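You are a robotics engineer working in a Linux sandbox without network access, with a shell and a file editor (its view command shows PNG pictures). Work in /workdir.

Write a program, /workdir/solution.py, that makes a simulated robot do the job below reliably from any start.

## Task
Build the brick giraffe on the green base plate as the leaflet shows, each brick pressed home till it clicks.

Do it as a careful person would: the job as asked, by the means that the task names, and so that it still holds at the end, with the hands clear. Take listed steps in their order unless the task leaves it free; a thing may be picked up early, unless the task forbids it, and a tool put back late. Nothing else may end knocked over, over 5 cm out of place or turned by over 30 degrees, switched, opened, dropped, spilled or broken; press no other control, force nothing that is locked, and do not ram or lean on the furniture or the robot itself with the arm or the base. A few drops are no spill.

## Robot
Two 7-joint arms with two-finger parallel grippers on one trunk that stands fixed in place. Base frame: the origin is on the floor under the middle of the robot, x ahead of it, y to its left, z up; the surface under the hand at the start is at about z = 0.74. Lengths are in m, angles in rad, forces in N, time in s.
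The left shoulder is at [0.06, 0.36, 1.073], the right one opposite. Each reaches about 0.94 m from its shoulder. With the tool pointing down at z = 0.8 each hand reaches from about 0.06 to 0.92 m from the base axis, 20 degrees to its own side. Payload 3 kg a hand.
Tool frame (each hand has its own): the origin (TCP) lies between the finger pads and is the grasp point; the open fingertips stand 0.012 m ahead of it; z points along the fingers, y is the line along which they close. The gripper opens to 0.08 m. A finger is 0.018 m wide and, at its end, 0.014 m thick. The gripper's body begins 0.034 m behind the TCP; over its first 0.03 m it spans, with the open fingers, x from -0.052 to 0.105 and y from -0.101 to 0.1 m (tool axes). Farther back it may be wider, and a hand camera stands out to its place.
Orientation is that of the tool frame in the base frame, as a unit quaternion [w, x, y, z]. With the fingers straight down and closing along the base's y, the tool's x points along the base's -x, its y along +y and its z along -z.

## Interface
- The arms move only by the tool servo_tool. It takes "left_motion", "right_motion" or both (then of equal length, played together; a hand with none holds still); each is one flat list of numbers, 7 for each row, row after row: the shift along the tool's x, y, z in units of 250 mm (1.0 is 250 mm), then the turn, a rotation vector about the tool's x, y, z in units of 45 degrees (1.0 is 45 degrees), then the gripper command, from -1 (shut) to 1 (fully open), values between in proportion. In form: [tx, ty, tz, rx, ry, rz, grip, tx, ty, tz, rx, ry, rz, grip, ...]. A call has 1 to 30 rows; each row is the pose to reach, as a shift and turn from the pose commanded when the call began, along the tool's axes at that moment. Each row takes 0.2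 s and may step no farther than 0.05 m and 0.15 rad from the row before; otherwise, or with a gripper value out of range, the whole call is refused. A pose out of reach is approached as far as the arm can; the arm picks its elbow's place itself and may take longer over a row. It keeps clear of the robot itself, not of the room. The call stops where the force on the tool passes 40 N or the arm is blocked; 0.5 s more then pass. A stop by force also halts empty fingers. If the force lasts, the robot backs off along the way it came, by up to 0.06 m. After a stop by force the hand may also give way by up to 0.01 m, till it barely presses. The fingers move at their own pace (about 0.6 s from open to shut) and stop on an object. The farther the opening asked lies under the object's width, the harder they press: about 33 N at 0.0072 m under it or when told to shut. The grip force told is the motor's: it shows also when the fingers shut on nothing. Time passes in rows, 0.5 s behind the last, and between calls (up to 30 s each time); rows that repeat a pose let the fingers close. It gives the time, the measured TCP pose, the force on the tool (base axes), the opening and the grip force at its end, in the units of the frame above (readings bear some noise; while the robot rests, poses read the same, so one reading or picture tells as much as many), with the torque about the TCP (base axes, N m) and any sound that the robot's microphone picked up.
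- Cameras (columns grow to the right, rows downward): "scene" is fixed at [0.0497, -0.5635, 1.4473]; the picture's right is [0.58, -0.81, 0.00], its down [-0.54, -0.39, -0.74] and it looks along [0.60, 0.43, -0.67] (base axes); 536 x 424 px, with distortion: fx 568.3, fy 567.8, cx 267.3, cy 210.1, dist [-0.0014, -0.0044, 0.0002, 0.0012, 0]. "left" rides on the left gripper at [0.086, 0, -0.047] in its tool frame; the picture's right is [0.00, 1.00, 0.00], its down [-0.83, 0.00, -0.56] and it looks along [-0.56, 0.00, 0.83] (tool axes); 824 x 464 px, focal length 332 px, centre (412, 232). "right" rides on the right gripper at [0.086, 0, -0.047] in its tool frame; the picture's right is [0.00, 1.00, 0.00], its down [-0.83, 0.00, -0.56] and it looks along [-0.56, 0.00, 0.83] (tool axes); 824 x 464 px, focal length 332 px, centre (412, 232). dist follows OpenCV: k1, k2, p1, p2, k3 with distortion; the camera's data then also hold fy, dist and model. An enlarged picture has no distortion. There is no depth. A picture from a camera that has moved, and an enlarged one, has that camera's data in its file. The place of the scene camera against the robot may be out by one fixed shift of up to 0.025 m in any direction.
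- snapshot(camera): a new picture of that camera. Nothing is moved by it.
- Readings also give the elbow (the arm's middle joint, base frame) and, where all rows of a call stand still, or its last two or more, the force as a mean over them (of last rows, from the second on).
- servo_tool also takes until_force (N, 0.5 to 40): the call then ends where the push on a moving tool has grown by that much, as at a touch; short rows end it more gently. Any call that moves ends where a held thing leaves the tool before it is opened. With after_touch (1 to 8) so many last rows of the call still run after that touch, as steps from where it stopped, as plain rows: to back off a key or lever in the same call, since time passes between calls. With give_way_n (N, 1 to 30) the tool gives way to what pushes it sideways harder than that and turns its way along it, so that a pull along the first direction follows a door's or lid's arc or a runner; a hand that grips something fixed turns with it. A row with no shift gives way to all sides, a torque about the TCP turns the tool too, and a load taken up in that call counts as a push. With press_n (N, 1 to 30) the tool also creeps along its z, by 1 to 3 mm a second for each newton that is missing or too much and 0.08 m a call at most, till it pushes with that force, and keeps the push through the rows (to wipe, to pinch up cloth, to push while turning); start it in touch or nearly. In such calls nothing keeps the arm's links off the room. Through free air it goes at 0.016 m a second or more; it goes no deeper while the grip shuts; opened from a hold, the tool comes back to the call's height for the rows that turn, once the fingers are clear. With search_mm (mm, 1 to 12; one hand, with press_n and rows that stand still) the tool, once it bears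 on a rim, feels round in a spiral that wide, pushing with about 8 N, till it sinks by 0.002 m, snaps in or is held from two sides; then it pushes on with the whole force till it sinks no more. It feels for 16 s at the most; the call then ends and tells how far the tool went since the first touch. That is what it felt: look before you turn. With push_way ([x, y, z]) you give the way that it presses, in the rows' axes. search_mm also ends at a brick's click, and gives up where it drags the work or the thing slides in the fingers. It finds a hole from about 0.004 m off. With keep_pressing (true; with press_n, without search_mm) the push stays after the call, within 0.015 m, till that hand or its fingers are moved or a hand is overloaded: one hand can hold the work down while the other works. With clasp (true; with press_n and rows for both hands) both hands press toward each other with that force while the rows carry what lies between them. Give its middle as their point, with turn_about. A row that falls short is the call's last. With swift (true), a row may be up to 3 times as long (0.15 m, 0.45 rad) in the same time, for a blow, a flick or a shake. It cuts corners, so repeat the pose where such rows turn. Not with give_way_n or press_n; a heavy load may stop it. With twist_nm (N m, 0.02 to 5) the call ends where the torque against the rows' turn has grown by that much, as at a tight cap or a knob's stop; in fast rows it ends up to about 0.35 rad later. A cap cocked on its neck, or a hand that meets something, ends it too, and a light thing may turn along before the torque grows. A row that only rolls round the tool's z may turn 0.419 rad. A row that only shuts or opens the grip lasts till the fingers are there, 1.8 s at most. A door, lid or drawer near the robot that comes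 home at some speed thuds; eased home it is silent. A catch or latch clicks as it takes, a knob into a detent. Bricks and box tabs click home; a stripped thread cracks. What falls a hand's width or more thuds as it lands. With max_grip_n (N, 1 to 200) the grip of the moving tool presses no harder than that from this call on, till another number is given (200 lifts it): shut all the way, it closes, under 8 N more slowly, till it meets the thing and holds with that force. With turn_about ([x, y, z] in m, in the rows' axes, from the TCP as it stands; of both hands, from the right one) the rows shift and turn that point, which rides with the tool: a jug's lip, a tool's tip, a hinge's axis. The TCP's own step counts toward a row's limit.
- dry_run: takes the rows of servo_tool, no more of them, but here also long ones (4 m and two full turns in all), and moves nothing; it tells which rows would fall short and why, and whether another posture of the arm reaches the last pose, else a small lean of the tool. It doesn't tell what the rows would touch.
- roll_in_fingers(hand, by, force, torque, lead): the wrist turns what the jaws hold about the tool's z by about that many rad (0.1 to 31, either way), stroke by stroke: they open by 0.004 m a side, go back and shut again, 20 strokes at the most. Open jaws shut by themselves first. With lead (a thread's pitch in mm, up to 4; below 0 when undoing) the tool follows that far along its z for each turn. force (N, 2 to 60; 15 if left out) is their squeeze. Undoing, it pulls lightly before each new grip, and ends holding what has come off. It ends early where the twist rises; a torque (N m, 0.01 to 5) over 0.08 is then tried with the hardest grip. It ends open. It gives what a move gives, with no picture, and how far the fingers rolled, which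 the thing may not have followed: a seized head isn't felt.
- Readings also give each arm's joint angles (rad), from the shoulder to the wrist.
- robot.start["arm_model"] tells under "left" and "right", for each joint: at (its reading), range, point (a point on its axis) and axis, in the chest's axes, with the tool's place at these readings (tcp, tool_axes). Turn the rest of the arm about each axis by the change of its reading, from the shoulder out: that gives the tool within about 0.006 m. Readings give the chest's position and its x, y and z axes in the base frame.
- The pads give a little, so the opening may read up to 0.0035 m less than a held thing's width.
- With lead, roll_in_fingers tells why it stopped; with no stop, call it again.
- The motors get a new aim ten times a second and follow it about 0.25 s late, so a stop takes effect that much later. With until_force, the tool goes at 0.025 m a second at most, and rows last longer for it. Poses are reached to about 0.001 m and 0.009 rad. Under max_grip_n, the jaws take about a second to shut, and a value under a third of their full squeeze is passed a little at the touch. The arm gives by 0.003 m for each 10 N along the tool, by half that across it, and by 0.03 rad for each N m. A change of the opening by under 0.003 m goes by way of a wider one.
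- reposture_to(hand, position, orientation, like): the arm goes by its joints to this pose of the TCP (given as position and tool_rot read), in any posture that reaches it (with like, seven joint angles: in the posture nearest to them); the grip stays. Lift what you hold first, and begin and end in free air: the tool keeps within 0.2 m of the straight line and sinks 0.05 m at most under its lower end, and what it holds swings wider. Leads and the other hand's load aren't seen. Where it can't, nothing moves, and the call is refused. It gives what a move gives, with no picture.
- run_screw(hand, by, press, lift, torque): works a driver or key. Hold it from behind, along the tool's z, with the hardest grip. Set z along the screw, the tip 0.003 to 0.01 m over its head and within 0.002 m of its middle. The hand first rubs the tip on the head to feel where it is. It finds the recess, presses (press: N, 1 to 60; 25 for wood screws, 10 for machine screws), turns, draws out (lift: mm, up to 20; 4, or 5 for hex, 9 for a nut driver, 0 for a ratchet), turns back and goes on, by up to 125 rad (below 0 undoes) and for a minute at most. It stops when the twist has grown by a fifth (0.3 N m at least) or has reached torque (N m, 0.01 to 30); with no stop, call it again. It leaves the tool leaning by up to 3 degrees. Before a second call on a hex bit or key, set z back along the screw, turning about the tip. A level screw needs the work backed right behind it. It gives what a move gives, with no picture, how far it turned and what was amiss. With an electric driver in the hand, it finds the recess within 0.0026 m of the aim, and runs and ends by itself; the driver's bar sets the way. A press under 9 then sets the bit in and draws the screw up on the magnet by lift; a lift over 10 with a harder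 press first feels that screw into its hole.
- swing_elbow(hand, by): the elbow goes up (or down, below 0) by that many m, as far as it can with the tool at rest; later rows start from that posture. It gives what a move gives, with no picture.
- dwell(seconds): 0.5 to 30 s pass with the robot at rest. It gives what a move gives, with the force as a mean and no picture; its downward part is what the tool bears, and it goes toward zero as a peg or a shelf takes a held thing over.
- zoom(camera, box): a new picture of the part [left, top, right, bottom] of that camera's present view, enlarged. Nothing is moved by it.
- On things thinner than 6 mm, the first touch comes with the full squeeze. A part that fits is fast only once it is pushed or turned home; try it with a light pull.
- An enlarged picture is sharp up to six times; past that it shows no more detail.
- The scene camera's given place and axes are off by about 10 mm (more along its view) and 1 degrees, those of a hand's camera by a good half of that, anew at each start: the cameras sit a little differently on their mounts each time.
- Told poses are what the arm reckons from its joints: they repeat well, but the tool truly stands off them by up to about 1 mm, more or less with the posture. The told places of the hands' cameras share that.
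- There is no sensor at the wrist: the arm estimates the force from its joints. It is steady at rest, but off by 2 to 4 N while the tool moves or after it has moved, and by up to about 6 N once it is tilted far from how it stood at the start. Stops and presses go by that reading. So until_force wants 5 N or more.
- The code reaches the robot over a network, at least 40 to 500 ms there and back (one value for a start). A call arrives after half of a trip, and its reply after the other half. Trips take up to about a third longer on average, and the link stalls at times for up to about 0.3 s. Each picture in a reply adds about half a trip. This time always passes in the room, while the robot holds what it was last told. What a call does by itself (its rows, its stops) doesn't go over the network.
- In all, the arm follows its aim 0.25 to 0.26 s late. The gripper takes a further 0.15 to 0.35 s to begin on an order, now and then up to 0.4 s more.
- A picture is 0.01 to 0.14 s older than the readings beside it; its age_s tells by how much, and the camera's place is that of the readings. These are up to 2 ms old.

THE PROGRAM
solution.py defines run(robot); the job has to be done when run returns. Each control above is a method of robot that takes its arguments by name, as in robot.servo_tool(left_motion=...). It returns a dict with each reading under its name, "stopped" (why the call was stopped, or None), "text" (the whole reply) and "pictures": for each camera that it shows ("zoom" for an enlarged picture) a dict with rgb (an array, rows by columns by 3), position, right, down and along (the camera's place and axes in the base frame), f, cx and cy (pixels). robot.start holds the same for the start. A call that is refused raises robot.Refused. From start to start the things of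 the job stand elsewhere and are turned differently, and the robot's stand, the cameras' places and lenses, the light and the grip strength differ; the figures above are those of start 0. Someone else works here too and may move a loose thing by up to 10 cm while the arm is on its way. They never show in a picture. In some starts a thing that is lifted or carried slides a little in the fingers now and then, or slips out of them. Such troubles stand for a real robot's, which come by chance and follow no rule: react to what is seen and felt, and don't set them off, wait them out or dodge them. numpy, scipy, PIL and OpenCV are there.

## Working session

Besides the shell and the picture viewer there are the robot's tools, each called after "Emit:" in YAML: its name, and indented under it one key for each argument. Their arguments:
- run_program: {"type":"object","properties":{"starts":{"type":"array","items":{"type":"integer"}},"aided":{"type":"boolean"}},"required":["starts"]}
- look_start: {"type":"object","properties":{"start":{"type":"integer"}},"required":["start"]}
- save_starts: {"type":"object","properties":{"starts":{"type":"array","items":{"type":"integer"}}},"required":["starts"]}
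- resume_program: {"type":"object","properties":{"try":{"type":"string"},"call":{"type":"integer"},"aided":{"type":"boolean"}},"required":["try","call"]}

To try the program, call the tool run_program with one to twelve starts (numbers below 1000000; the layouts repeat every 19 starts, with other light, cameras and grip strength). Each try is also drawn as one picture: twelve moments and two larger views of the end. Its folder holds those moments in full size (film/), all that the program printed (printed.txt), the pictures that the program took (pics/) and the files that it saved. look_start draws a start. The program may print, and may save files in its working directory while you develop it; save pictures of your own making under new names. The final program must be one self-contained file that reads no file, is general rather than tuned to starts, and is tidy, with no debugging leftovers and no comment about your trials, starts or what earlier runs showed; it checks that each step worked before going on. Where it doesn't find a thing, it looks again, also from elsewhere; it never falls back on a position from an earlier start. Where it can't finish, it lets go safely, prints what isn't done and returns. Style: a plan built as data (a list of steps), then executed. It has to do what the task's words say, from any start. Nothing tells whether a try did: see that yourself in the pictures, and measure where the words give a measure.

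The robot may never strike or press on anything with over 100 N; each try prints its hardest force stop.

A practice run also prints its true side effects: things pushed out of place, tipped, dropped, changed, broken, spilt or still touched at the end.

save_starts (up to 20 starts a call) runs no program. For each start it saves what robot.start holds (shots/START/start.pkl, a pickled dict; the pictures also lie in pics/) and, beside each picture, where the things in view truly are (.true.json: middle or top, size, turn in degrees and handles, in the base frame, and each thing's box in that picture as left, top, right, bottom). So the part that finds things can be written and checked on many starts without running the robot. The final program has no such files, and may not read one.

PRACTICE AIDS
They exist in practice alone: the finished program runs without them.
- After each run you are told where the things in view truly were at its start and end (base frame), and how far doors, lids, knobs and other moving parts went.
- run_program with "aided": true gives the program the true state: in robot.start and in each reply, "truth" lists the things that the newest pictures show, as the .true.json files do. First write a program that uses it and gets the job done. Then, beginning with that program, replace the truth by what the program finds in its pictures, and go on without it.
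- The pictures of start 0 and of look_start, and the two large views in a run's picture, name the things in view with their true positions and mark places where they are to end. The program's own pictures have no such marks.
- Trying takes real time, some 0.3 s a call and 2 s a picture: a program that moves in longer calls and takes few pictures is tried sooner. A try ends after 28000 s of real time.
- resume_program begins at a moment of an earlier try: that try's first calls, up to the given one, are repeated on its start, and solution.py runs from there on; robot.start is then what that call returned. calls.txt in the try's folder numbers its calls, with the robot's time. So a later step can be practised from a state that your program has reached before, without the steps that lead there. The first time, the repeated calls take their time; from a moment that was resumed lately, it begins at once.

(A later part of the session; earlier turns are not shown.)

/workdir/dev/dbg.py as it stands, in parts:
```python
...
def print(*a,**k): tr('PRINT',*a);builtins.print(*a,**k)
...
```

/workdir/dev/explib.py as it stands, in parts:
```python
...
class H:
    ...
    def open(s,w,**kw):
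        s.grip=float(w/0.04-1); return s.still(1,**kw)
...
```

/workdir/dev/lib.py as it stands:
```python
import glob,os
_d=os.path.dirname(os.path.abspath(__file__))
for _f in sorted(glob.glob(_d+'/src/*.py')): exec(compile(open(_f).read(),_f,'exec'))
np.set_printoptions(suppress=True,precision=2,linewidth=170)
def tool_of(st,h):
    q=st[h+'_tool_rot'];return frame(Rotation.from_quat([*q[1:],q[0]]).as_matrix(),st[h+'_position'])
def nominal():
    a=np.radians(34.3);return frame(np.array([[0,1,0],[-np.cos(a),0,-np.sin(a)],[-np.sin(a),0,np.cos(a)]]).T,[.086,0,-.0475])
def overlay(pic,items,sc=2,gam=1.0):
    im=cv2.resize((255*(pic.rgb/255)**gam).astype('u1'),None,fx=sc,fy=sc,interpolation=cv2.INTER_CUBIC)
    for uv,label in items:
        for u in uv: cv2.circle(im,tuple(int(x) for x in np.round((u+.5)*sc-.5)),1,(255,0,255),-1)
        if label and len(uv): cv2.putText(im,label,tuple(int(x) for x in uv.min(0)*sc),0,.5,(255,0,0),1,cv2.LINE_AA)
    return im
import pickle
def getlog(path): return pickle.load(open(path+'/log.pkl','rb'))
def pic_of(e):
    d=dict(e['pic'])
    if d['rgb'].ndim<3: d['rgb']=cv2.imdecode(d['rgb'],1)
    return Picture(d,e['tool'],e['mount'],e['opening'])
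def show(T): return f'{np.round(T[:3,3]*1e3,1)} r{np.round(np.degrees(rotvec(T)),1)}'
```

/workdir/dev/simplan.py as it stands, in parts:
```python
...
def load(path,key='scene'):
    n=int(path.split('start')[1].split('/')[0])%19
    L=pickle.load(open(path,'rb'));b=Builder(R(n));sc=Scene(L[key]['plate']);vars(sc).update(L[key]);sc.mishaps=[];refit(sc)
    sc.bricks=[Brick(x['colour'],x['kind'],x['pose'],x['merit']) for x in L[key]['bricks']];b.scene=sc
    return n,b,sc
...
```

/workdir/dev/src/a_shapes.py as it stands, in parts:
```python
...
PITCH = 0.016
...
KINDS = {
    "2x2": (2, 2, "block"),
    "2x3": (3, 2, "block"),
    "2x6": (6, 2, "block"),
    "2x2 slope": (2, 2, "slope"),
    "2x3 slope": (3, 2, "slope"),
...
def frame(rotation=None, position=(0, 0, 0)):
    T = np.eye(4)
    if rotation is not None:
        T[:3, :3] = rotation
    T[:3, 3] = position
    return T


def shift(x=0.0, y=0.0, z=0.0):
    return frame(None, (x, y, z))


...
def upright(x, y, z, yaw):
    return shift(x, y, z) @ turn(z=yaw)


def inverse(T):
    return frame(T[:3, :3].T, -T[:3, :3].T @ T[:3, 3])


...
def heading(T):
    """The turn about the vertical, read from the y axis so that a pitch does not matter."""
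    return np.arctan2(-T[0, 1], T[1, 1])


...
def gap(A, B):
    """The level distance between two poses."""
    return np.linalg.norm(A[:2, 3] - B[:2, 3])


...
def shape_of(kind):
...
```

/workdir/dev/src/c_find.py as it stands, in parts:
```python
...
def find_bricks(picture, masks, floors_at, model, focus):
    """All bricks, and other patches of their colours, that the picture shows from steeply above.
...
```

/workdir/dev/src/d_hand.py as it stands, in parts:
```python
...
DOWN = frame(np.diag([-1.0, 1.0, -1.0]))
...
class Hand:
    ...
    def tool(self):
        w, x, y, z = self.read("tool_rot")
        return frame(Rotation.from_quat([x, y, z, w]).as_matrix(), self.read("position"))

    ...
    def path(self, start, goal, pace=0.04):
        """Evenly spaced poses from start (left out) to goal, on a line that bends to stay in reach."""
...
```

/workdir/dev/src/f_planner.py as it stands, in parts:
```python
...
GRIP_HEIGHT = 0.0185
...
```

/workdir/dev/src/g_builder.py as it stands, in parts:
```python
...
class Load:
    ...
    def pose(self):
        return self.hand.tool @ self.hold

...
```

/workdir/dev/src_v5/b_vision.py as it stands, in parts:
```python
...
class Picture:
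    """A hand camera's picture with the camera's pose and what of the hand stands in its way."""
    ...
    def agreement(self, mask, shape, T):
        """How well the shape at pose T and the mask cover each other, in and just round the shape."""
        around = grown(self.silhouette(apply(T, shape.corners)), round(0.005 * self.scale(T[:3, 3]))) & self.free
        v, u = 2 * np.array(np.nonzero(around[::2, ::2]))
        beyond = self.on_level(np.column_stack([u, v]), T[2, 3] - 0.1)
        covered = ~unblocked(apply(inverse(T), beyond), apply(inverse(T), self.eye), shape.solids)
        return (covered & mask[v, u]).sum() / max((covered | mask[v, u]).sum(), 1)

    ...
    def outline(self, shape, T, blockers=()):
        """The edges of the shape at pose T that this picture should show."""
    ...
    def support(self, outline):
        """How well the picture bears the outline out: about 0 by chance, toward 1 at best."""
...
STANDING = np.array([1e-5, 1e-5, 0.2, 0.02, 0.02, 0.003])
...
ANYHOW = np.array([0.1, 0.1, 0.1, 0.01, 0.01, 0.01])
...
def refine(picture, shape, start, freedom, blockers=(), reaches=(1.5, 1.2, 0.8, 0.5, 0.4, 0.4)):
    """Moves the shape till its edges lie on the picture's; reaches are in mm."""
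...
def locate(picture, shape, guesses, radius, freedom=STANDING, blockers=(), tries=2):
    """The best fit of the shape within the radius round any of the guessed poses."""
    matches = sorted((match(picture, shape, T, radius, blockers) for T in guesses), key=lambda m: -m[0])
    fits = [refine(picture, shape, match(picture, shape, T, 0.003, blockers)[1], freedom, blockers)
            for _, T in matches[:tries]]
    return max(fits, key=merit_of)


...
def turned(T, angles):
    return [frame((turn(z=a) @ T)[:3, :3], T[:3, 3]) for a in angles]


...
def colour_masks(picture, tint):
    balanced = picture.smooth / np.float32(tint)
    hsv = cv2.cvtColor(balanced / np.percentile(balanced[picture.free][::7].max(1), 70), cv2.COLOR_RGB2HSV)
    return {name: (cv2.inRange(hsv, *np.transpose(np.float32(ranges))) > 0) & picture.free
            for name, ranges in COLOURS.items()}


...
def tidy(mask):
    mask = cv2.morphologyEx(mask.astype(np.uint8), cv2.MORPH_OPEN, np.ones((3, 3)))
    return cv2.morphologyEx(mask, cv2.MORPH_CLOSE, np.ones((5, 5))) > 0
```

```bash
cd /workdir; sed -n 105,137p runs/026_start96/calls.txt | cut -c1-100; python3 - <<'E'
import cv2,numpy as np
r='runs/026_start96/pics/'
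n=['137_zoom','146_zoom','148_left','151_zoom','155_zoom','163_zoom']
ims=[cv2.putText(cv2.resize(cv2.imread(r+x+'.png'),(824,464)),x,(5,20),0,.7,(0,0,255),2) for x in n]
cv2.imwrite('dev/m1.png',np.vstack([np.hstack(ims[i:i+2]) for i in (0,2,4)]))
E
```

```text
105 248.0 s servo_tool
106 249.8 s servo_tool
107 252.6 s servo_tool
108 252.8 s zoom
109 256.4 s servo_tool
110 257.4 s servo_tool
111 259.1 s servo_tool
112 261.3 s servo_tool
113 263.7 s servo_tool
114 266.9 s servo_tool
115 271.0 s servo_tool
116 271.1 s zoom
117 276.9 s servo_tool
118 277.0 s snapshot
119 286.1 s servo_tool
120 286.2 s zoom
121 289.2 s servo_tool
122 291.0 s servo_tool
123 294.1 s servo_tool
124 294.2 s zoom
125 298.1 s servo_tool
126 299.1 s servo_tool
127 301.0 s servo_tool
128 303.2 s servo_tool
129 305.6 s servo_tool
130 309.9 s servo_tool
131 310.0 s zoom
132 312.6 s servo_tool
133 314.4 s servo_tool
134 317.4 s servo_tool
135 317.6 s zoom
136 322.3 s servo_tool
137 324.8 s servo_tool
```

View /workdir/dev/m1.png

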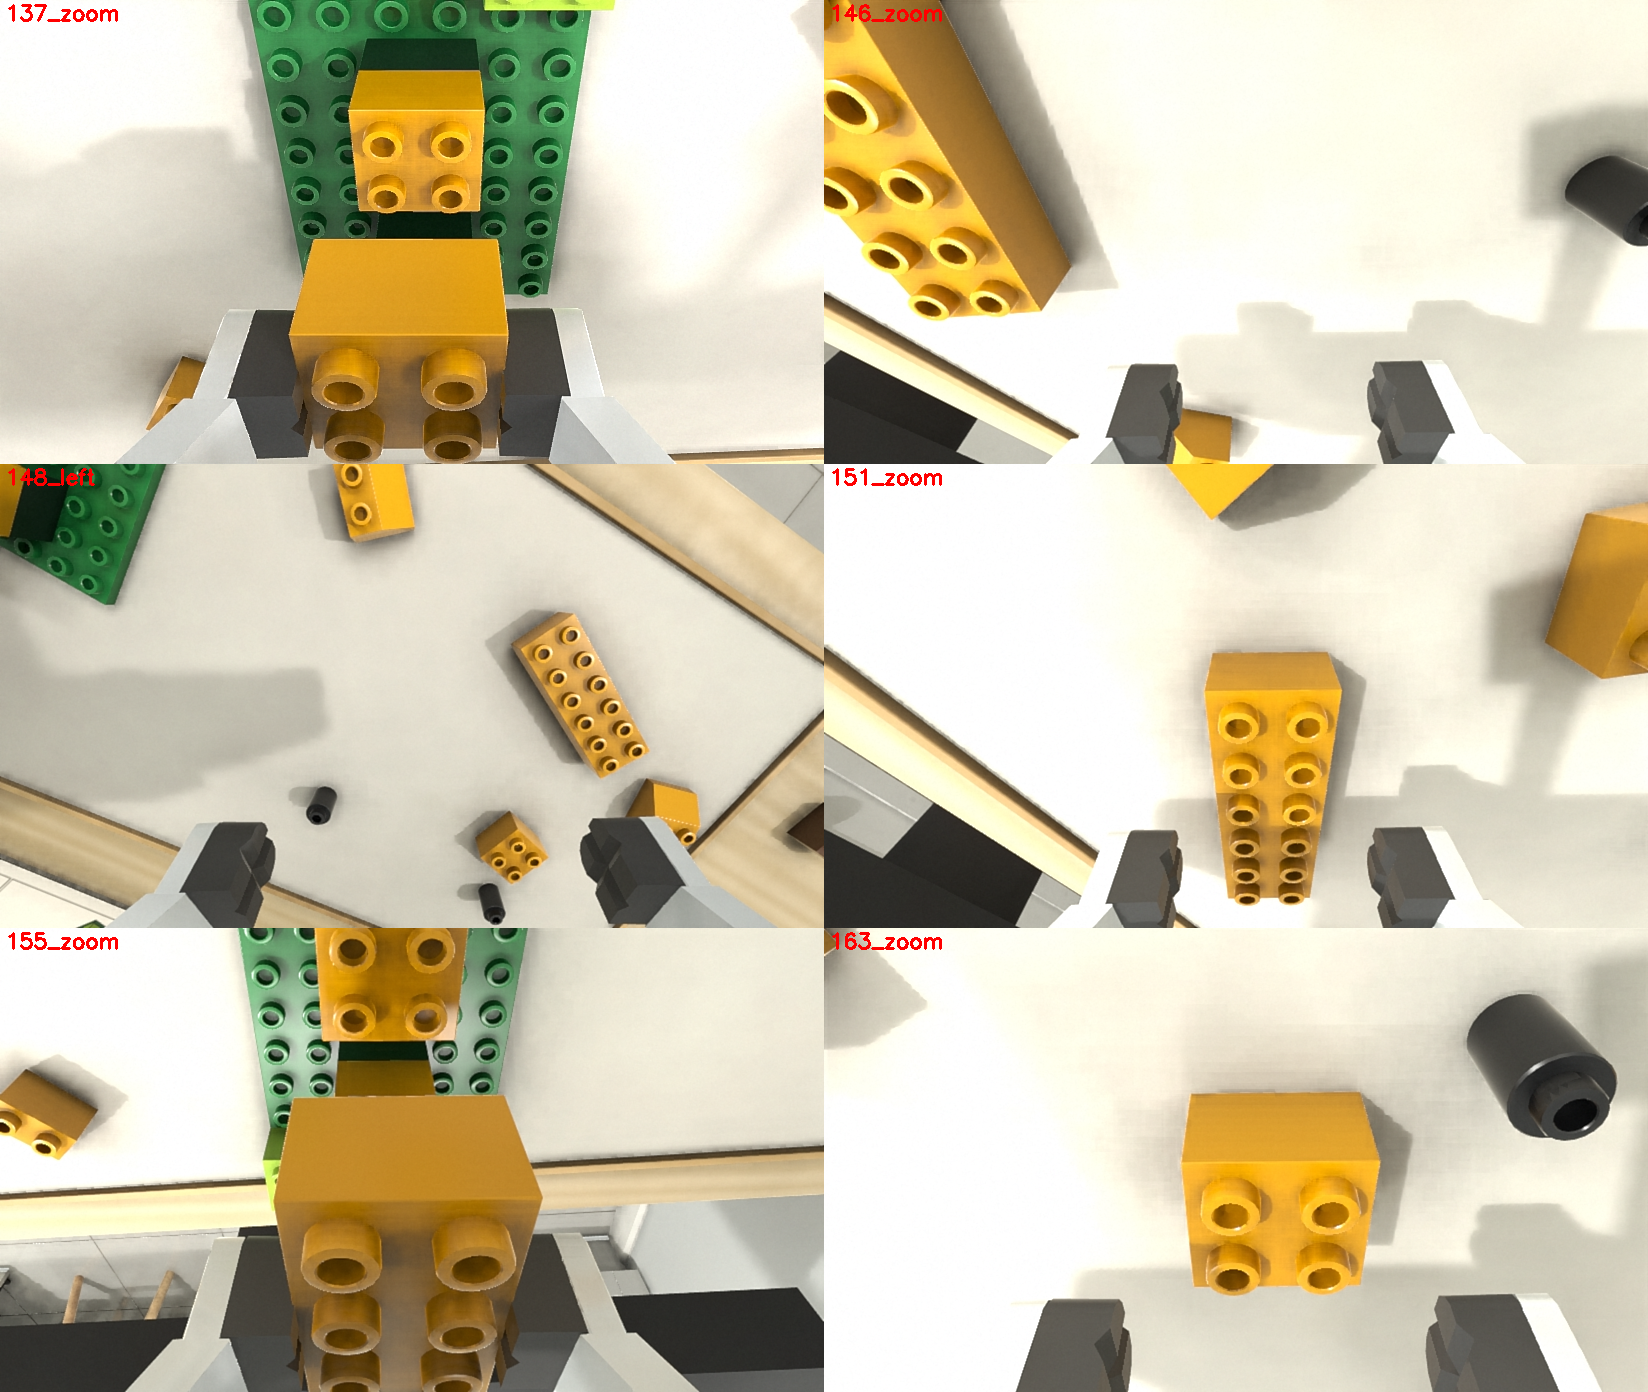

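```bash
cd /workdir; cat dev/mk.sh; dev/mk.sh; wc -l solution.py
```

```text
#!/bin/bash
cd /workdir
if [ "$1" = final ]; then cat dev/src/*.py > solution.py; else cat dev/src/*.py dev/dbg.py $1 > solution.py; fi
python3 -c "import ast;ast.parse(open('solution.py').read())" && wc -l solution.py
1977 solution.py
1977 solution.py
```

Emit:
run_program:
  starts: [96]

```text
start 96: the program ran to its end; ended at 600 s after 273 calls; force stops 0; side effects: none; picture: runs/027_start96/film.png
truly, at the start (base frame, m): green base plate middle [0.504, -0.147, 0.754], turned 176.0 degrees; black two-by-two brick middle [0.706, -0.339, 0.761], turned 84.0 degrees; black two-by-two brick middle [0.5, -0.459, 0.761], turned -165.0 degrees; light green two-by-two brick middle [0.642, -0.102, 0.761], turned -139.0 degrees; yellow two-by-two brick middle [0.69, -0.174, 0.761], turned 87.0 degrees; yellow two-by-two brick middle [0.576, -0.425, 0.761], turned 155.0 degrees; yellow two-by-two brick middle [0.766, 0.153, 0.752], turned -44.0 degrees; yellow two-by-two brick middle [0.522, -0.301, 0.761], turned 82.0 degrees; yellow two-by-six brick middle [0.551, 0.065, 0.761], turned -120.0 degrees; yellow two-by-two sloped brick middle [0.541, 0.249, 0.761], turned -167.0 degrees; brown two-by-two brick middle [0.502, 0.378, 0.752], turned -95.0 degrees; yellow two-by-two brick middle [0.613, 0.175, 0.761], turned -16.0 degrees; yellow two-by-two sloped brick middle [0.471, 0.002, 0.761], turned 131.0 degrees; brown two-by-two brick middle [0.491, -0.41, 0.761], turned -91.0 degrees; yellow two-by-two brick middle [0.438, 0.368, 0.752], turned -120.0 degrees; brown two-by-two brick middle [0.7, 0.346, 0.752], turned -31.0 degrees
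truly, at the end (base frame, m): green base plate middle [0.506, -0.144, 0.754], turned 175.0 degrees; black two-by-two brick middle [0.554, -0.148, 0.767], turned 85.0 degrees; black two-by-two brick middle [0.49, -0.142, 0.767], turned 175.0 degrees; light green two-by-two brick middle [0.445, -0.106, 0.767], turned -95.0 degrees; yellow two-by-two brick middle [0.49, -0.142, 0.786], turned 85.0 degrees; yellow two-by-two brick middle [0.49, -0.142, 0.805], turned 175.0 degrees; yellow two-by-two brick middle [0.49, -0.142, 0.921], turned -95.0 degrees; yellow two-by-two brick middle [0.554, -0.148, 0.806], turned 85.0 degrees; yellow two-by-six brick middle [0.522, -0.145, 0.825], turned 175.0 degrees; yellow two-by-two sloped brick middle [0.522, -0.145, 0.863], turned -5.0 degrees; brown two-by-two brick middle [0.49, -0.142, 0.901], turned -95.0 degrees; yellow two-by-two brick middle [0.49, -0.142, 0.844], turned -5.0 degrees; yellow two-by-two sloped brick middle [0.554, -0.148, 0.844], turned -5.0 degrees; brown two-by-two brick middle [0.522, -0.145, 0.844], turned -5.0 degrees; yellow two-by-two brick middle [0.49, -0.142, 0.882], turned -95.0 degrees; brown two-by-two brick middle [0.49, -0.142, 0.863], turned -5.0 degrees
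20 of 20 bricks are built in
real 974 sim 600.1
```

```bash
cd /workdir; dev/mk.sh final; cat > dev/t60.py <<'E'
import sys,json;sys.path.insert(0,'dev')
from lib import *
L=getlog('runs/027_start96');M=L['mounts']
def told(path):
    j=json.load(open(path+'.json'));j['rgb']=cv2.imread(path+'.png')[:,:,::-1]
    R=Rotation.from_matrix(np.column_stack([j['right'],j['down'],j['along']])).as_matrix()
    return j,frame(R,j['position'])
import pickle
e=L['log'][0];print(e['hand'])
j,C=told('runs/027_start96/pics/003_left');tm=inverse(e['tool'])@C;print(show(tm),show(M['left']))
def P(n,op):
    j,C=told('runs/026_start96/pics/'+n);return Picture(j,C@inverse(tm),M['left'],op)
p151=P('151_zoom',.046);p155=P('155_zoom',.03)
print('tool151',show(p151.tool),heading(p151.tool));print('tool155',show(p155.tool),heading(p155.tool))
s=shape_of('2x6')
g=upright(*p151.tool[:2,3],.749,heading(p151.tool))
for k in (-2,-1,0,1,2):
    f=locate(p151,s,[g@shift(k*PITCH)],.004);print(k,round(f.support,2),round(f.seen,2),show(inverse(g)@f.pose))
g=p155.tool@inverse(shift(0,0,GRIP_HEIGHT)@DOWN)
for k in (-2,-1,0,1,2):
    f=locate(p155,s,[g@shift(k*PITCH)],.004,ANYHOW);print(k,round(f.support,2),round(f.seen,2),show(inverse(g)@f.pose))
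E
python3 dev/t60.py; grep -n "2x6" runs/027_start96/trace.txt
```

```text
1900 solution.py
left
[ 86.4  -1.6 -46.6] r[-26.8 -26.8  87.1] [ 76.1  -4.3 -37.7] r[-27.4 -26.6  87.2]
tool151 [512.1 162.  797.4] r[-152.7  -95.3    0.6] -2.0250435263142004
tool155 [ 518.2 -149.8  872. ] r[179.9  -6.4   0.1] 3.0709987184202494
-2 0.47 0.82 [-32.6  -0.6  -0.2] r[ 0.  -0.   0.4]
-1 0.53 0.95 [-16.6  -0.5  -0.1] r[ 0.  -0.   0.4]
0 0.65 0.95 [-0.6 -0.4 -0.1] r[ 0.  -0.   0.4]
1 0.84 0.94 [15.5 -0.3 -0.2] r[ 0.  -0.   0.3]
2 0.66 0.92 [31.5 -0.2 -0.2] r[ 0.  -0.   0.4]
-2 0.35 0.62 [-31.2  -0.    0.3] r[-0.2 -0.1  0.3]
-1 0.35 0.68 [-15.    0.1   0.3] r[-0.1 -0.1  0.4]
0 0.47 0.62 [1.1 0.2 0.3] r[-0.1 -0.1  0.4]
1 0.83 0.47 [17.   0.3  0.4] r[-0.2 -0.1  0.4]
2 0.58 0.32 [32.7  0.4  0.5] r[-0.1 -0.1  0.4]
208:  244.8 carry_out ======== 7 yellow 2x6
209:  244.8 pick left yellow 2x6 [549.8  65.4 748.8] h59.7 tilt0.0 up 1.00 grip [ 0.   0.  18.5] h-0.0 tilt0.0 open 0.045 cost 0.54
```

```bash
cd /workdir; cat >> dev/t60.py <<'E'
print('---')
p=P('148_left',.08);m=colour_masks(p,L['log'][-1]['tint'] if L['log'][-1]['hand']=='left' else [e['tint'] for e in L['log'] if e['hand']=='left'][-1])
focus=np.array([.55,.065,.76])
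for b in find_bricks(p,m,lambda *a:[.749],[],focus):
    print(b.colour,b.kind,show(b.pose),round(b.merit,3))
    if b.kind=='2x6':
        for k in (-1,0,1):
            f=refine(p,s,b.pose@shift(k*PITCH),STANDING);print('  ',k,round(f.support,2),round(f.seen,2),show(f.pose), p.agreement(m['yellow'],s,f.pose))
print(show(upright(*p151.tool[:2,3],.749,heading(p151.tool))@shift(PITCH)))
cv2.imwrite('dev/m1.png',np.hstack([p.rgb[:,:,::-1].astype('u1'),np.dstack([tidy(m['yellow'])*255]*3).astype('u1')]))
E
python3 dev/t60.py | sed -n '/---/,$p'
```

```text
---
black horn [645.   51.  744.3] r[-0.  0. -0.] 0.066
yellow 2x2 [611.9 176.7 747. ] r[ 0.  -0.  73.9] 0.24
yellow 2x6 [510.4 166.4 748.3] r[-0.  -0.  64.4] 0.378
   -1 0.84 1.14 [503.5 152.  748.3] r[-0.  -0.  64.4] 0.45308022922636104
   0 0.63 1.15 [510.4 166.4 748.3] r[-0.  -0.  64.4] 0.4255009107468124
   1 0.53 1.1 [517.3 180.9 748.2] r[-0.  -0.  64.4] 0.4519887505022097
[505.1 147.6 749. ] r[  -0.   -0. -116.]
```

View /workdir/dev/m1.png

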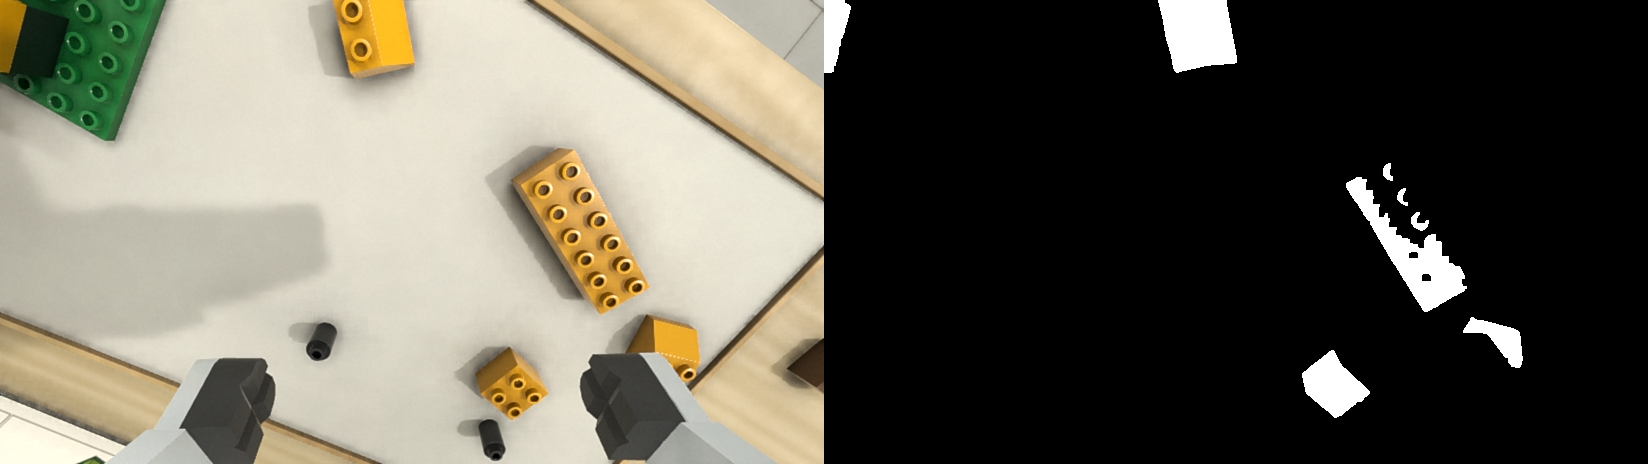

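```bash
cd /workdir; cat > dev/t61.py <<'E'
import sys,glob;sys.path.insert(0,'dev')
from lib import *
# does on_right_studs ever move a right fit?
rows=[]
for r in sorted(glob.glob('runs/025_*'))[int(sys.argv[1])::2]:
    L=getlog(r)['log']
    for i,e in enumerate(L):
        w=e['where']
        if 'look_at_seat' in w and e['load']:
            p=pic_of(e);k,h=e['load'];s=shape_of(k)
            f=locate(p,s,[p.tool@h],.004,ANYHOW)
            poses=[f.pose @ shift(x * PITCH, y * PITCH) for x, y in ((1, 0), (-1, 0), (0, 1), (0, -1))]
            pose=max(poses,key=lambda T:p.support(p.outline(s,T)));o=refine(p,s,pose,ANYHOW)
            rows.append(('hand',k,f.support,o.support,f.seen,o.seen,r,i))
        elif 'pinpoint' in w and 'inspect' not in w:
            p=pic_of(e);bs=[b for b in e['scene']['bricks'] if b['kind']]
            b=min(bs,key=lambda b:gap(b['pose'],p.tool));k=b['kind'];s=shape_of(k)
            f=locate(p,s,turned(b['pose'],(0,-.06,.06)),.012)
            poses=[f.pose @ shift(x * PITCH, y * PITCH) for x, y in ((1, 0), (-1, 0), (0, 1), (0, -1))]
            pose=max(poses,key=lambda T:p.support(p.outline(s,T)));o=refine(p,s,pose,STANDING)
            rows.append(('pin',k,f.support,o.support,f.seen,o.seen,r,i))
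for w in('hand','pin'):
    for k in KINDS:
        a=np.array([x[2:6] for x in rows if x[0]==w and x[1]==k])
        if len(a): print(w,k,len(a),'fit',np.percentile(a[:,0],[0,10,50]),'other',np.percentile(a[:,1],[50,90,100]),'min margin',(a[:,0]-a[:,1]).min().round(2))
for x in rows:
    if x[3]>x[2]-.08: print(x)
E
(python3 dev/t61.py 0 > dev/o0.txt &  python3 dev/t61.py 1 > dev/o1.txt; wait); cat dev/o0.txt dev/o1.txt; ls runs/026_start94/film
```

```text
hand 2x2 83 fit [0.61 0.71 0.81] other [0.4  0.48 0.5 ] min margin 0.2
hand 2x3 7 fit [0.77 0.8  0.83] other [0.6  0.63 0.67] min margin 0.18
hand 2x6 6 fit [0.78 0.79 0.82] other [0.73 0.75 0.76] min margin 0.07
hand 2x2 slope 12 fit [0.7  0.74 0.79] other [0.37 0.46 0.5 ] min margin 0.28
hand 2x3 slope 6 fit [0.74 0.75 0.8 ] other [0.29 0.32 0.34] min margin 0.44
hand horn 24 fit [0.53 0.56 0.68] other [0.29 0.56 0.69] min margin -0.12
pin 2x2 86 fit [0.72 0.77 0.82] other [0.36 0.4  0.43] min margin 0.4
pin 2x3 9 fit [0.07 0.67 0.84] other [0.51 0.52 0.52] min margin 0.03
pin 2x6 9 fit [0.08 0.65 0.85] other [0.68 0.69 0.69] min margin 0.02
pin 2x2 slope 17 fit [0.69 0.8  0.85] other [0.29 0.37 0.4 ] min margin 0.41
pin 2x3 slope 12 fit [0.76 0.77 0.81] other [0.26 0.27 0.3 ] min margin 0.51
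pin horn 16 fit [0.7  0.76 0.8 ] other [0.18 0.23 0.24] min margin 0.5
('hand', '2x6', 0.8311677682456572, 0.7582920102853927, np.float64(0.7884729473401391), np.float64(0.6539302170538618), 'runs/025_start80', 29)
('pin', '2x3', 0.07078367678645947, 0.045608599625289174, np.float64(0.5394497420272271), np.float64(0.4983534028507216), 'runs/025_start82', 49)
('hand', 'horn', 0.6050257240283772, 0.5860757839779812, np.float64(0.09401946352042145), np.float64(0.0133622212798021), 'runs/025_start84', 68)
('hand', 'horn', 0.543711242491321, 0.5150977594683469, np.float64(0.0946169412735103), np.float64(0.01288239607707679), 'runs/025_start84', 72)
('hand', 'horn', 0.5699020183743176, 0.6620288765643484, np.float64(0.09460231537018907), np.float64(0.01607212330063247), 'runs/025_start84', 74)
('pin', '2x6', 0.08403179718557774, 0.06557258186481299, np.float64(0.9623984843658338), np.float64(0.9517296808877773), 'runs/025_start86', 36)
('hand', 'horn', 0.5678804675679442, 0.6878132755416041, np.float64(0.08451861455034877), np.float64(0.011859121168108914), 'runs/025_start90', 56)
hand 2x2 82 fit [0.63 0.7  0.81] other [0.4  0.45 0.49] min margin 0.26
hand 2x3 6 fit [0.75 0.76 0.81] other [0.58 0.61 0.64] min margin 0.19
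hand 2x6 6 fit [0.81 0.81 0.82] other [0.73 0.75 0.75] min margin 0.07
hand 2x2 slope 12 fit [0.68 0.69 0.74] other [0.33 0.4  0.42] min margin 0.35
hand 2x3 slope 6 fit [0.32 0.49 0.78] other [0.27 0.31 0.31] min margin 0.17
hand horn 15 fit [0.56 0.61 0.71] other [0.15 0.25 0.26] min margin 0.32
pin 2x2 93 fit [0.04 0.77 0.82] other [0.37 0.42 0.48] min margin -0.07
pin 2x3 7 fit [0.81 0.82 0.85] other [0.49 0.5  0.5 ] min margin 0.34
pin 2x6 7 fit [0.81 0.83 0.86] other [0.67 0.7  0.7 ] min margin 0.15
pin 2x2 slope 19 fit [0.12 0.68 0.85] other [0.29 0.34 0.36] min margin 0.03
pin 2x3 slope 9 fit [0.77 0.77 0.8 ] other [0.25 0.27 0.27] min margin 0.5
pin horn 20 fit [0.19 0.65 0.79] other [0.17 0.25 0.28] min margin 0.09
('pin', '2x2', 0.04166031457002922, 0.1095036385698604, np.float64(0.40784524441974973), np.float64(0.40779122387646516), 'runs/025_start81', 14)
('hand', '2x6', 0.8142764312851439, 0.7424821860628326, np.float64(0.8909191497613393), np.float64(0.7598273397310337), 'runs/025_start87', 30)
('pin', '2x2 slope', 0.12422095743359125, 0.09739630797805153, np.float64(0.31072111212712816), np.float64(0.29418316738358097), 'runs/025_start91', 35)
00_0s.png
01_35s.png
02_80s.png
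03_120s.png
04_170s.png
05_211s.png
06_297s.png
07_368s.png
08_514s.png
09_638s.png
10_830s.png
11_893s.png
```

View /workdir/runs/026_start94/film.png

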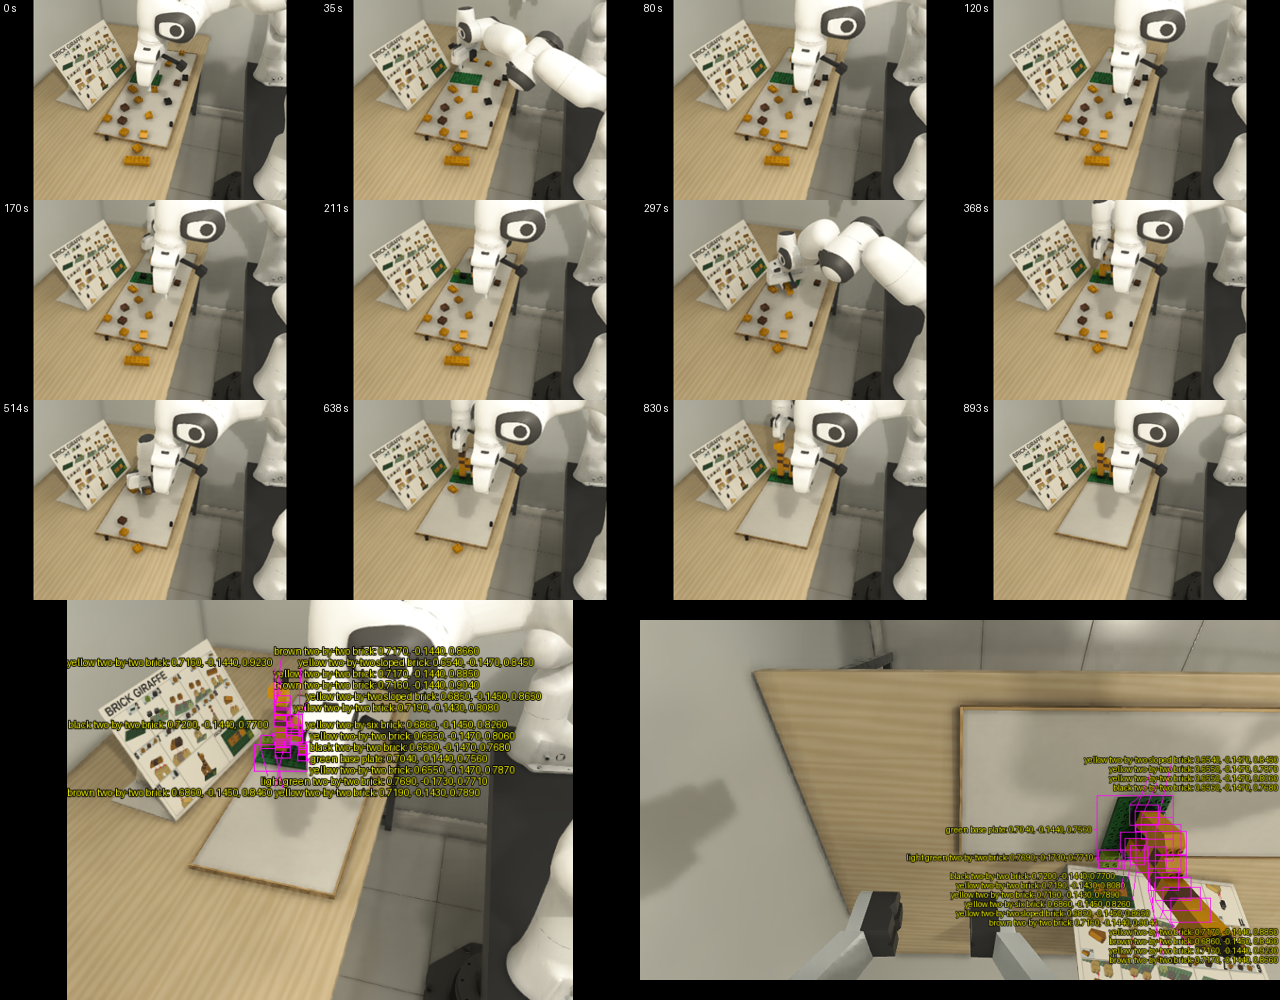

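```bash
cd /workdir; cat runs/026_start94/printed.txt; ls runs/026_start94/pics/*.png | tail -32 | xargs -n1 basename | tr '\n' ' '; python3 - <<'E'
import cv2,numpy as np,glob,json
f=sorted(glob.glob('runs/026_start94/pics/*.png'))[-20:]
ims=[cv2.putText(cv2.resize(cv2.imread(x),(412,232)),x.split('/')[-1],(5,20),0,.6,(0,0,255),2) for x in f]
cv2.imwrite('dev/m1.png',np.vstack([np.hstack(ims[i:i+4]) for i in range(0,20,4)]))
for x in f:
    j=json.load(open(x[:-3]+'json'));print(x.split('/')[-1],j['position'],j['along'])
E
```

```text
20 of 20 bricks are built in
212_zoom.png 216_zoom.png 223_zoom.png 226_zoom.png 235_zoom.png 239_zoom.png 248_zoom.png 256_zoom.png 261_zoom.png 273_zoom.png 281_zoom.png 286_zoom.png 294_zoom.png 303_zoom.png 307_zoom.png 316_zoom.png 324_zoom.png 329_zoom.png 337_zoom.png 346_zoom.png 350_zoom.png 357_right.png 361_zoom.png 364_zoom.png 371_zoom.png 375_zoom.png 384_zoom.png 392_zoom.png 397_zoom.png 406_zoom.png 414_zoom.png 419_zoom.png 294_zoom.png [0.7146, 0.2877, 0.8427] [-0.143, -0.5461, -0.8254]
303_zoom.png [0.5783, -0.0271, 0.8446] [0.5556, 0.0777, -0.8279]
307_zoom.png [0.6237, -0.1468, 0.9947] [0.5636, 0.0214, -0.8257]
316_zoom.png [0.6309, 0.4026, 0.8345] [-0.3213, -0.4656, -0.8246]
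324_zoom.png [0.5795, -0.0272, 0.8446] [0.5552, 0.0763, -0.8283]
329_zoom.png [0.6237, -0.1457, 1.0158] [0.5605, 0.0169, -0.8279]
337_zoom.png [0.7755, 0.0528, 0.8258] [-0.3742, -0.6097, -0.6988]
346_zoom.png [0.5844, -0.0127, 0.8442] [0.5604, -0.0156, -0.8281]
350_zoom.png [0.6242, -0.1461, 1.0342] [0.56, 0.0166, -0.8283]
357_right.png [0.6257, -0.1474, 1.0104] [0.5677, 0.0248, -0.8229]
361_zoom.png [0.6249, -0.147, 0.9972] [0.5869, 0.0259, -0.8092]
364_zoom.png [0.6257, -0.1473, 1.0331] [0.5621, 0.0225, -0.8268]
371_zoom.png [0.6186, -0.3444, 0.8449] [0.5658, 0.0292, -0.824]
375_zoom.png [0.8094, -0.1402, 1.0563] [-0.5578, -0.0175, -0.8298]
384_zoom.png [0.4808, 0.2549, 0.8433] [-0.0018, -0.5647, -0.8253]
392_zoom.png [0.578, -0.0122, 0.8438] [0.5622, -0.0229, -0.8267]
397_zoom.png [0.6221, -0.1557, 1.077] [0.5571, 0.0245, -0.83]
406_zoom.png [0.7224, 0.3876, 0.8509] [-0.0018, -0.3878, -0.9218]
414_zoom.png [0.5785, -0.0266, 0.8441] [0.5569, 0.0745, -0.8273]
419_zoom.png [0.7109, -0.2226, 1.0749] [-0.02, 0.5672, -0.8234]
```

View /workdir/dev/m1.png

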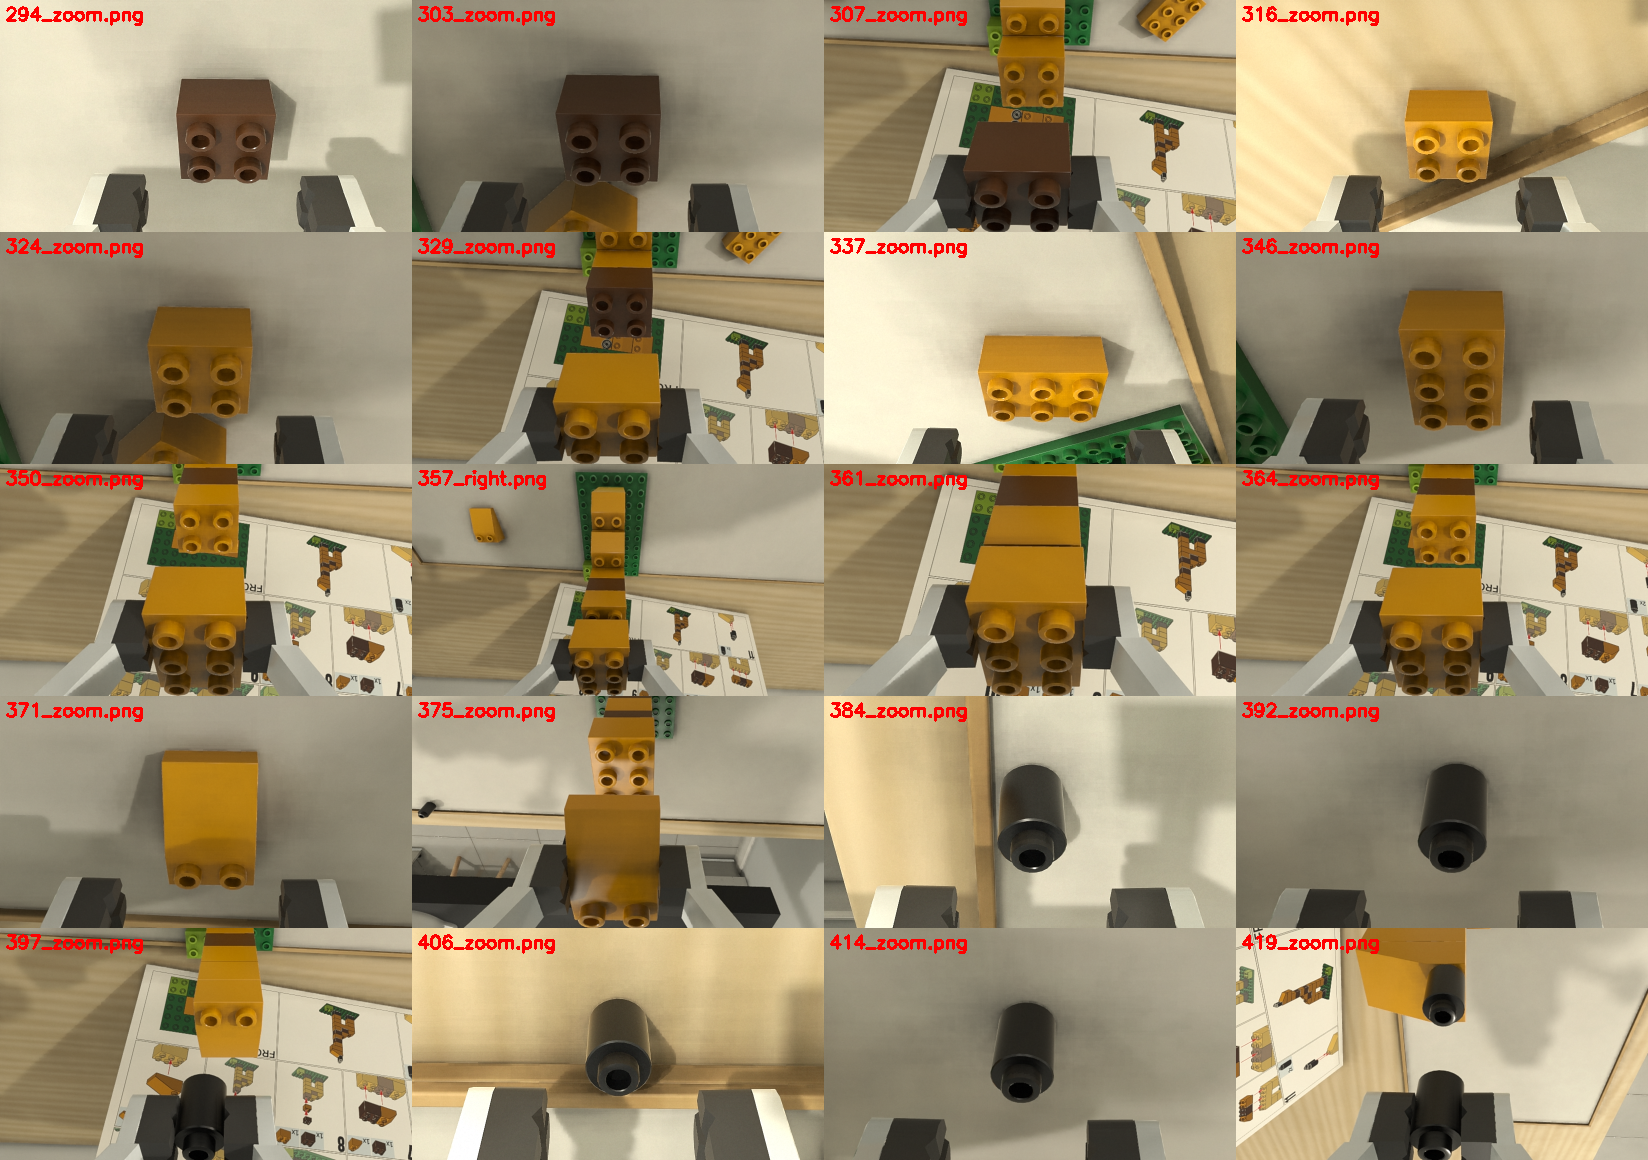

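```bash
cd /workdir; python3 - <<'E'
import cv2,numpy as np,glob,json
f=sorted(glob.glob('runs/026_start94/pics/*.png'))[3:-20]
f=[x for x in f if abs(json.load(open(x[:-3]+'json'))['position'][1]+.145)<.1]
print(len(f));f=f[:24]
ims=[cv2.putText(cv2.resize(cv2.imread(x),(412,232)),x.split('/')[-1],(5,20),0,.6,(0,0,255),2) for x in f]
while len(ims)%4: ims.append(ims[0]*0)
cv2.imwrite('dev/m1.png',np.vstack([np.hstack(ims[i:i+4]) for i in range(0,len(ims),4)]))
for x in f:
    j=json.load(open(x[:-3]+'json'));print(x.split('/')[-1],j['position'],j['along'])
E
```

```text
28
004_right.png [0.4101, -0.2004, 1.168] [0.3281, -0.0022, -0.9446]
009_left.png [0.5801, -0.2181, 0.8862] [0.5958, 0.361, -0.7174]
014_left.png [0.6889, -0.087, 0.9342] [-0.117, -0.2192, -0.9687]
017_left.png [0.766, -0.1647, 0.9059] [-0.5315, 0.1818, -0.8273]
024_right.png [0.6631, -0.1541, 0.9373] [0.1519, 0.0519, -0.987]
027_right.png [0.6992, -0.1913, 0.9341] [-0.0374, 0.2375, -0.9707]
030_right.png [0.7989, -0.1474, 0.9069] [-0.5637, 0.0108, -0.8259]
037_right.png [0.4836, -0.1517, 1.0724] [0.331, 0.0007, -0.9436]
058_right.png [0.558, -0.1513, 0.8608] [0.5627, 0.0223, -0.8264]
067_zoom.png [0.4045, -0.2128, 0.8455] [0.5527, 0.0878, -0.8287]
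072_right.png [0.6228, -0.1489, 0.8612] [0.5599, 0.0321, -0.8279]
085_right.png [0.6714, -0.1781, 0.8608] [0.5618, 0.033, -0.8266]
094_zoom.png [0.5355, -0.0772, 0.845] [0.5386, 0.1515, -0.8289]
098_zoom.png [0.5569, -0.1516, 0.88] [0.5594, 0.0253, -0.8285]
111_zoom.png [0.6209, -0.1481, 0.8801] [0.5586, 0.0248, -0.8291]
119_right.png [0.6232, -0.1492, 0.8562] [0.5649, 0.0263, -0.8248]
122_zoom.png [0.6228, -0.1484, 0.8387] [0.5733, 0.0282, -0.8189]
130_zoom.png [0.65, -0.2326, 0.9003] [-0.0337, 0.5582, -0.829]
143_zoom.png [0.7147, -0.2296, 0.8991] [-0.0277, 0.5637, -0.8255]
167_zoom.png [0.5912, -0.1488, 0.9189] [0.5649, 0.022, -0.8249]
190_zoom.png [0.624, -0.1497, 0.9388] [0.566, 0.0331, -0.8237]
198_zoom.png [0.4338, -0.1296, 0.8447] [0.5542, -0.0701, -0.8294]
203_zoom.png [0.5935, -0.1499, 0.939] [0.564, 0.0237, -0.8254]
216_zoom.png [0.559, -0.1539, 0.9384] [0.5664, 0.0288, -0.8237]
```

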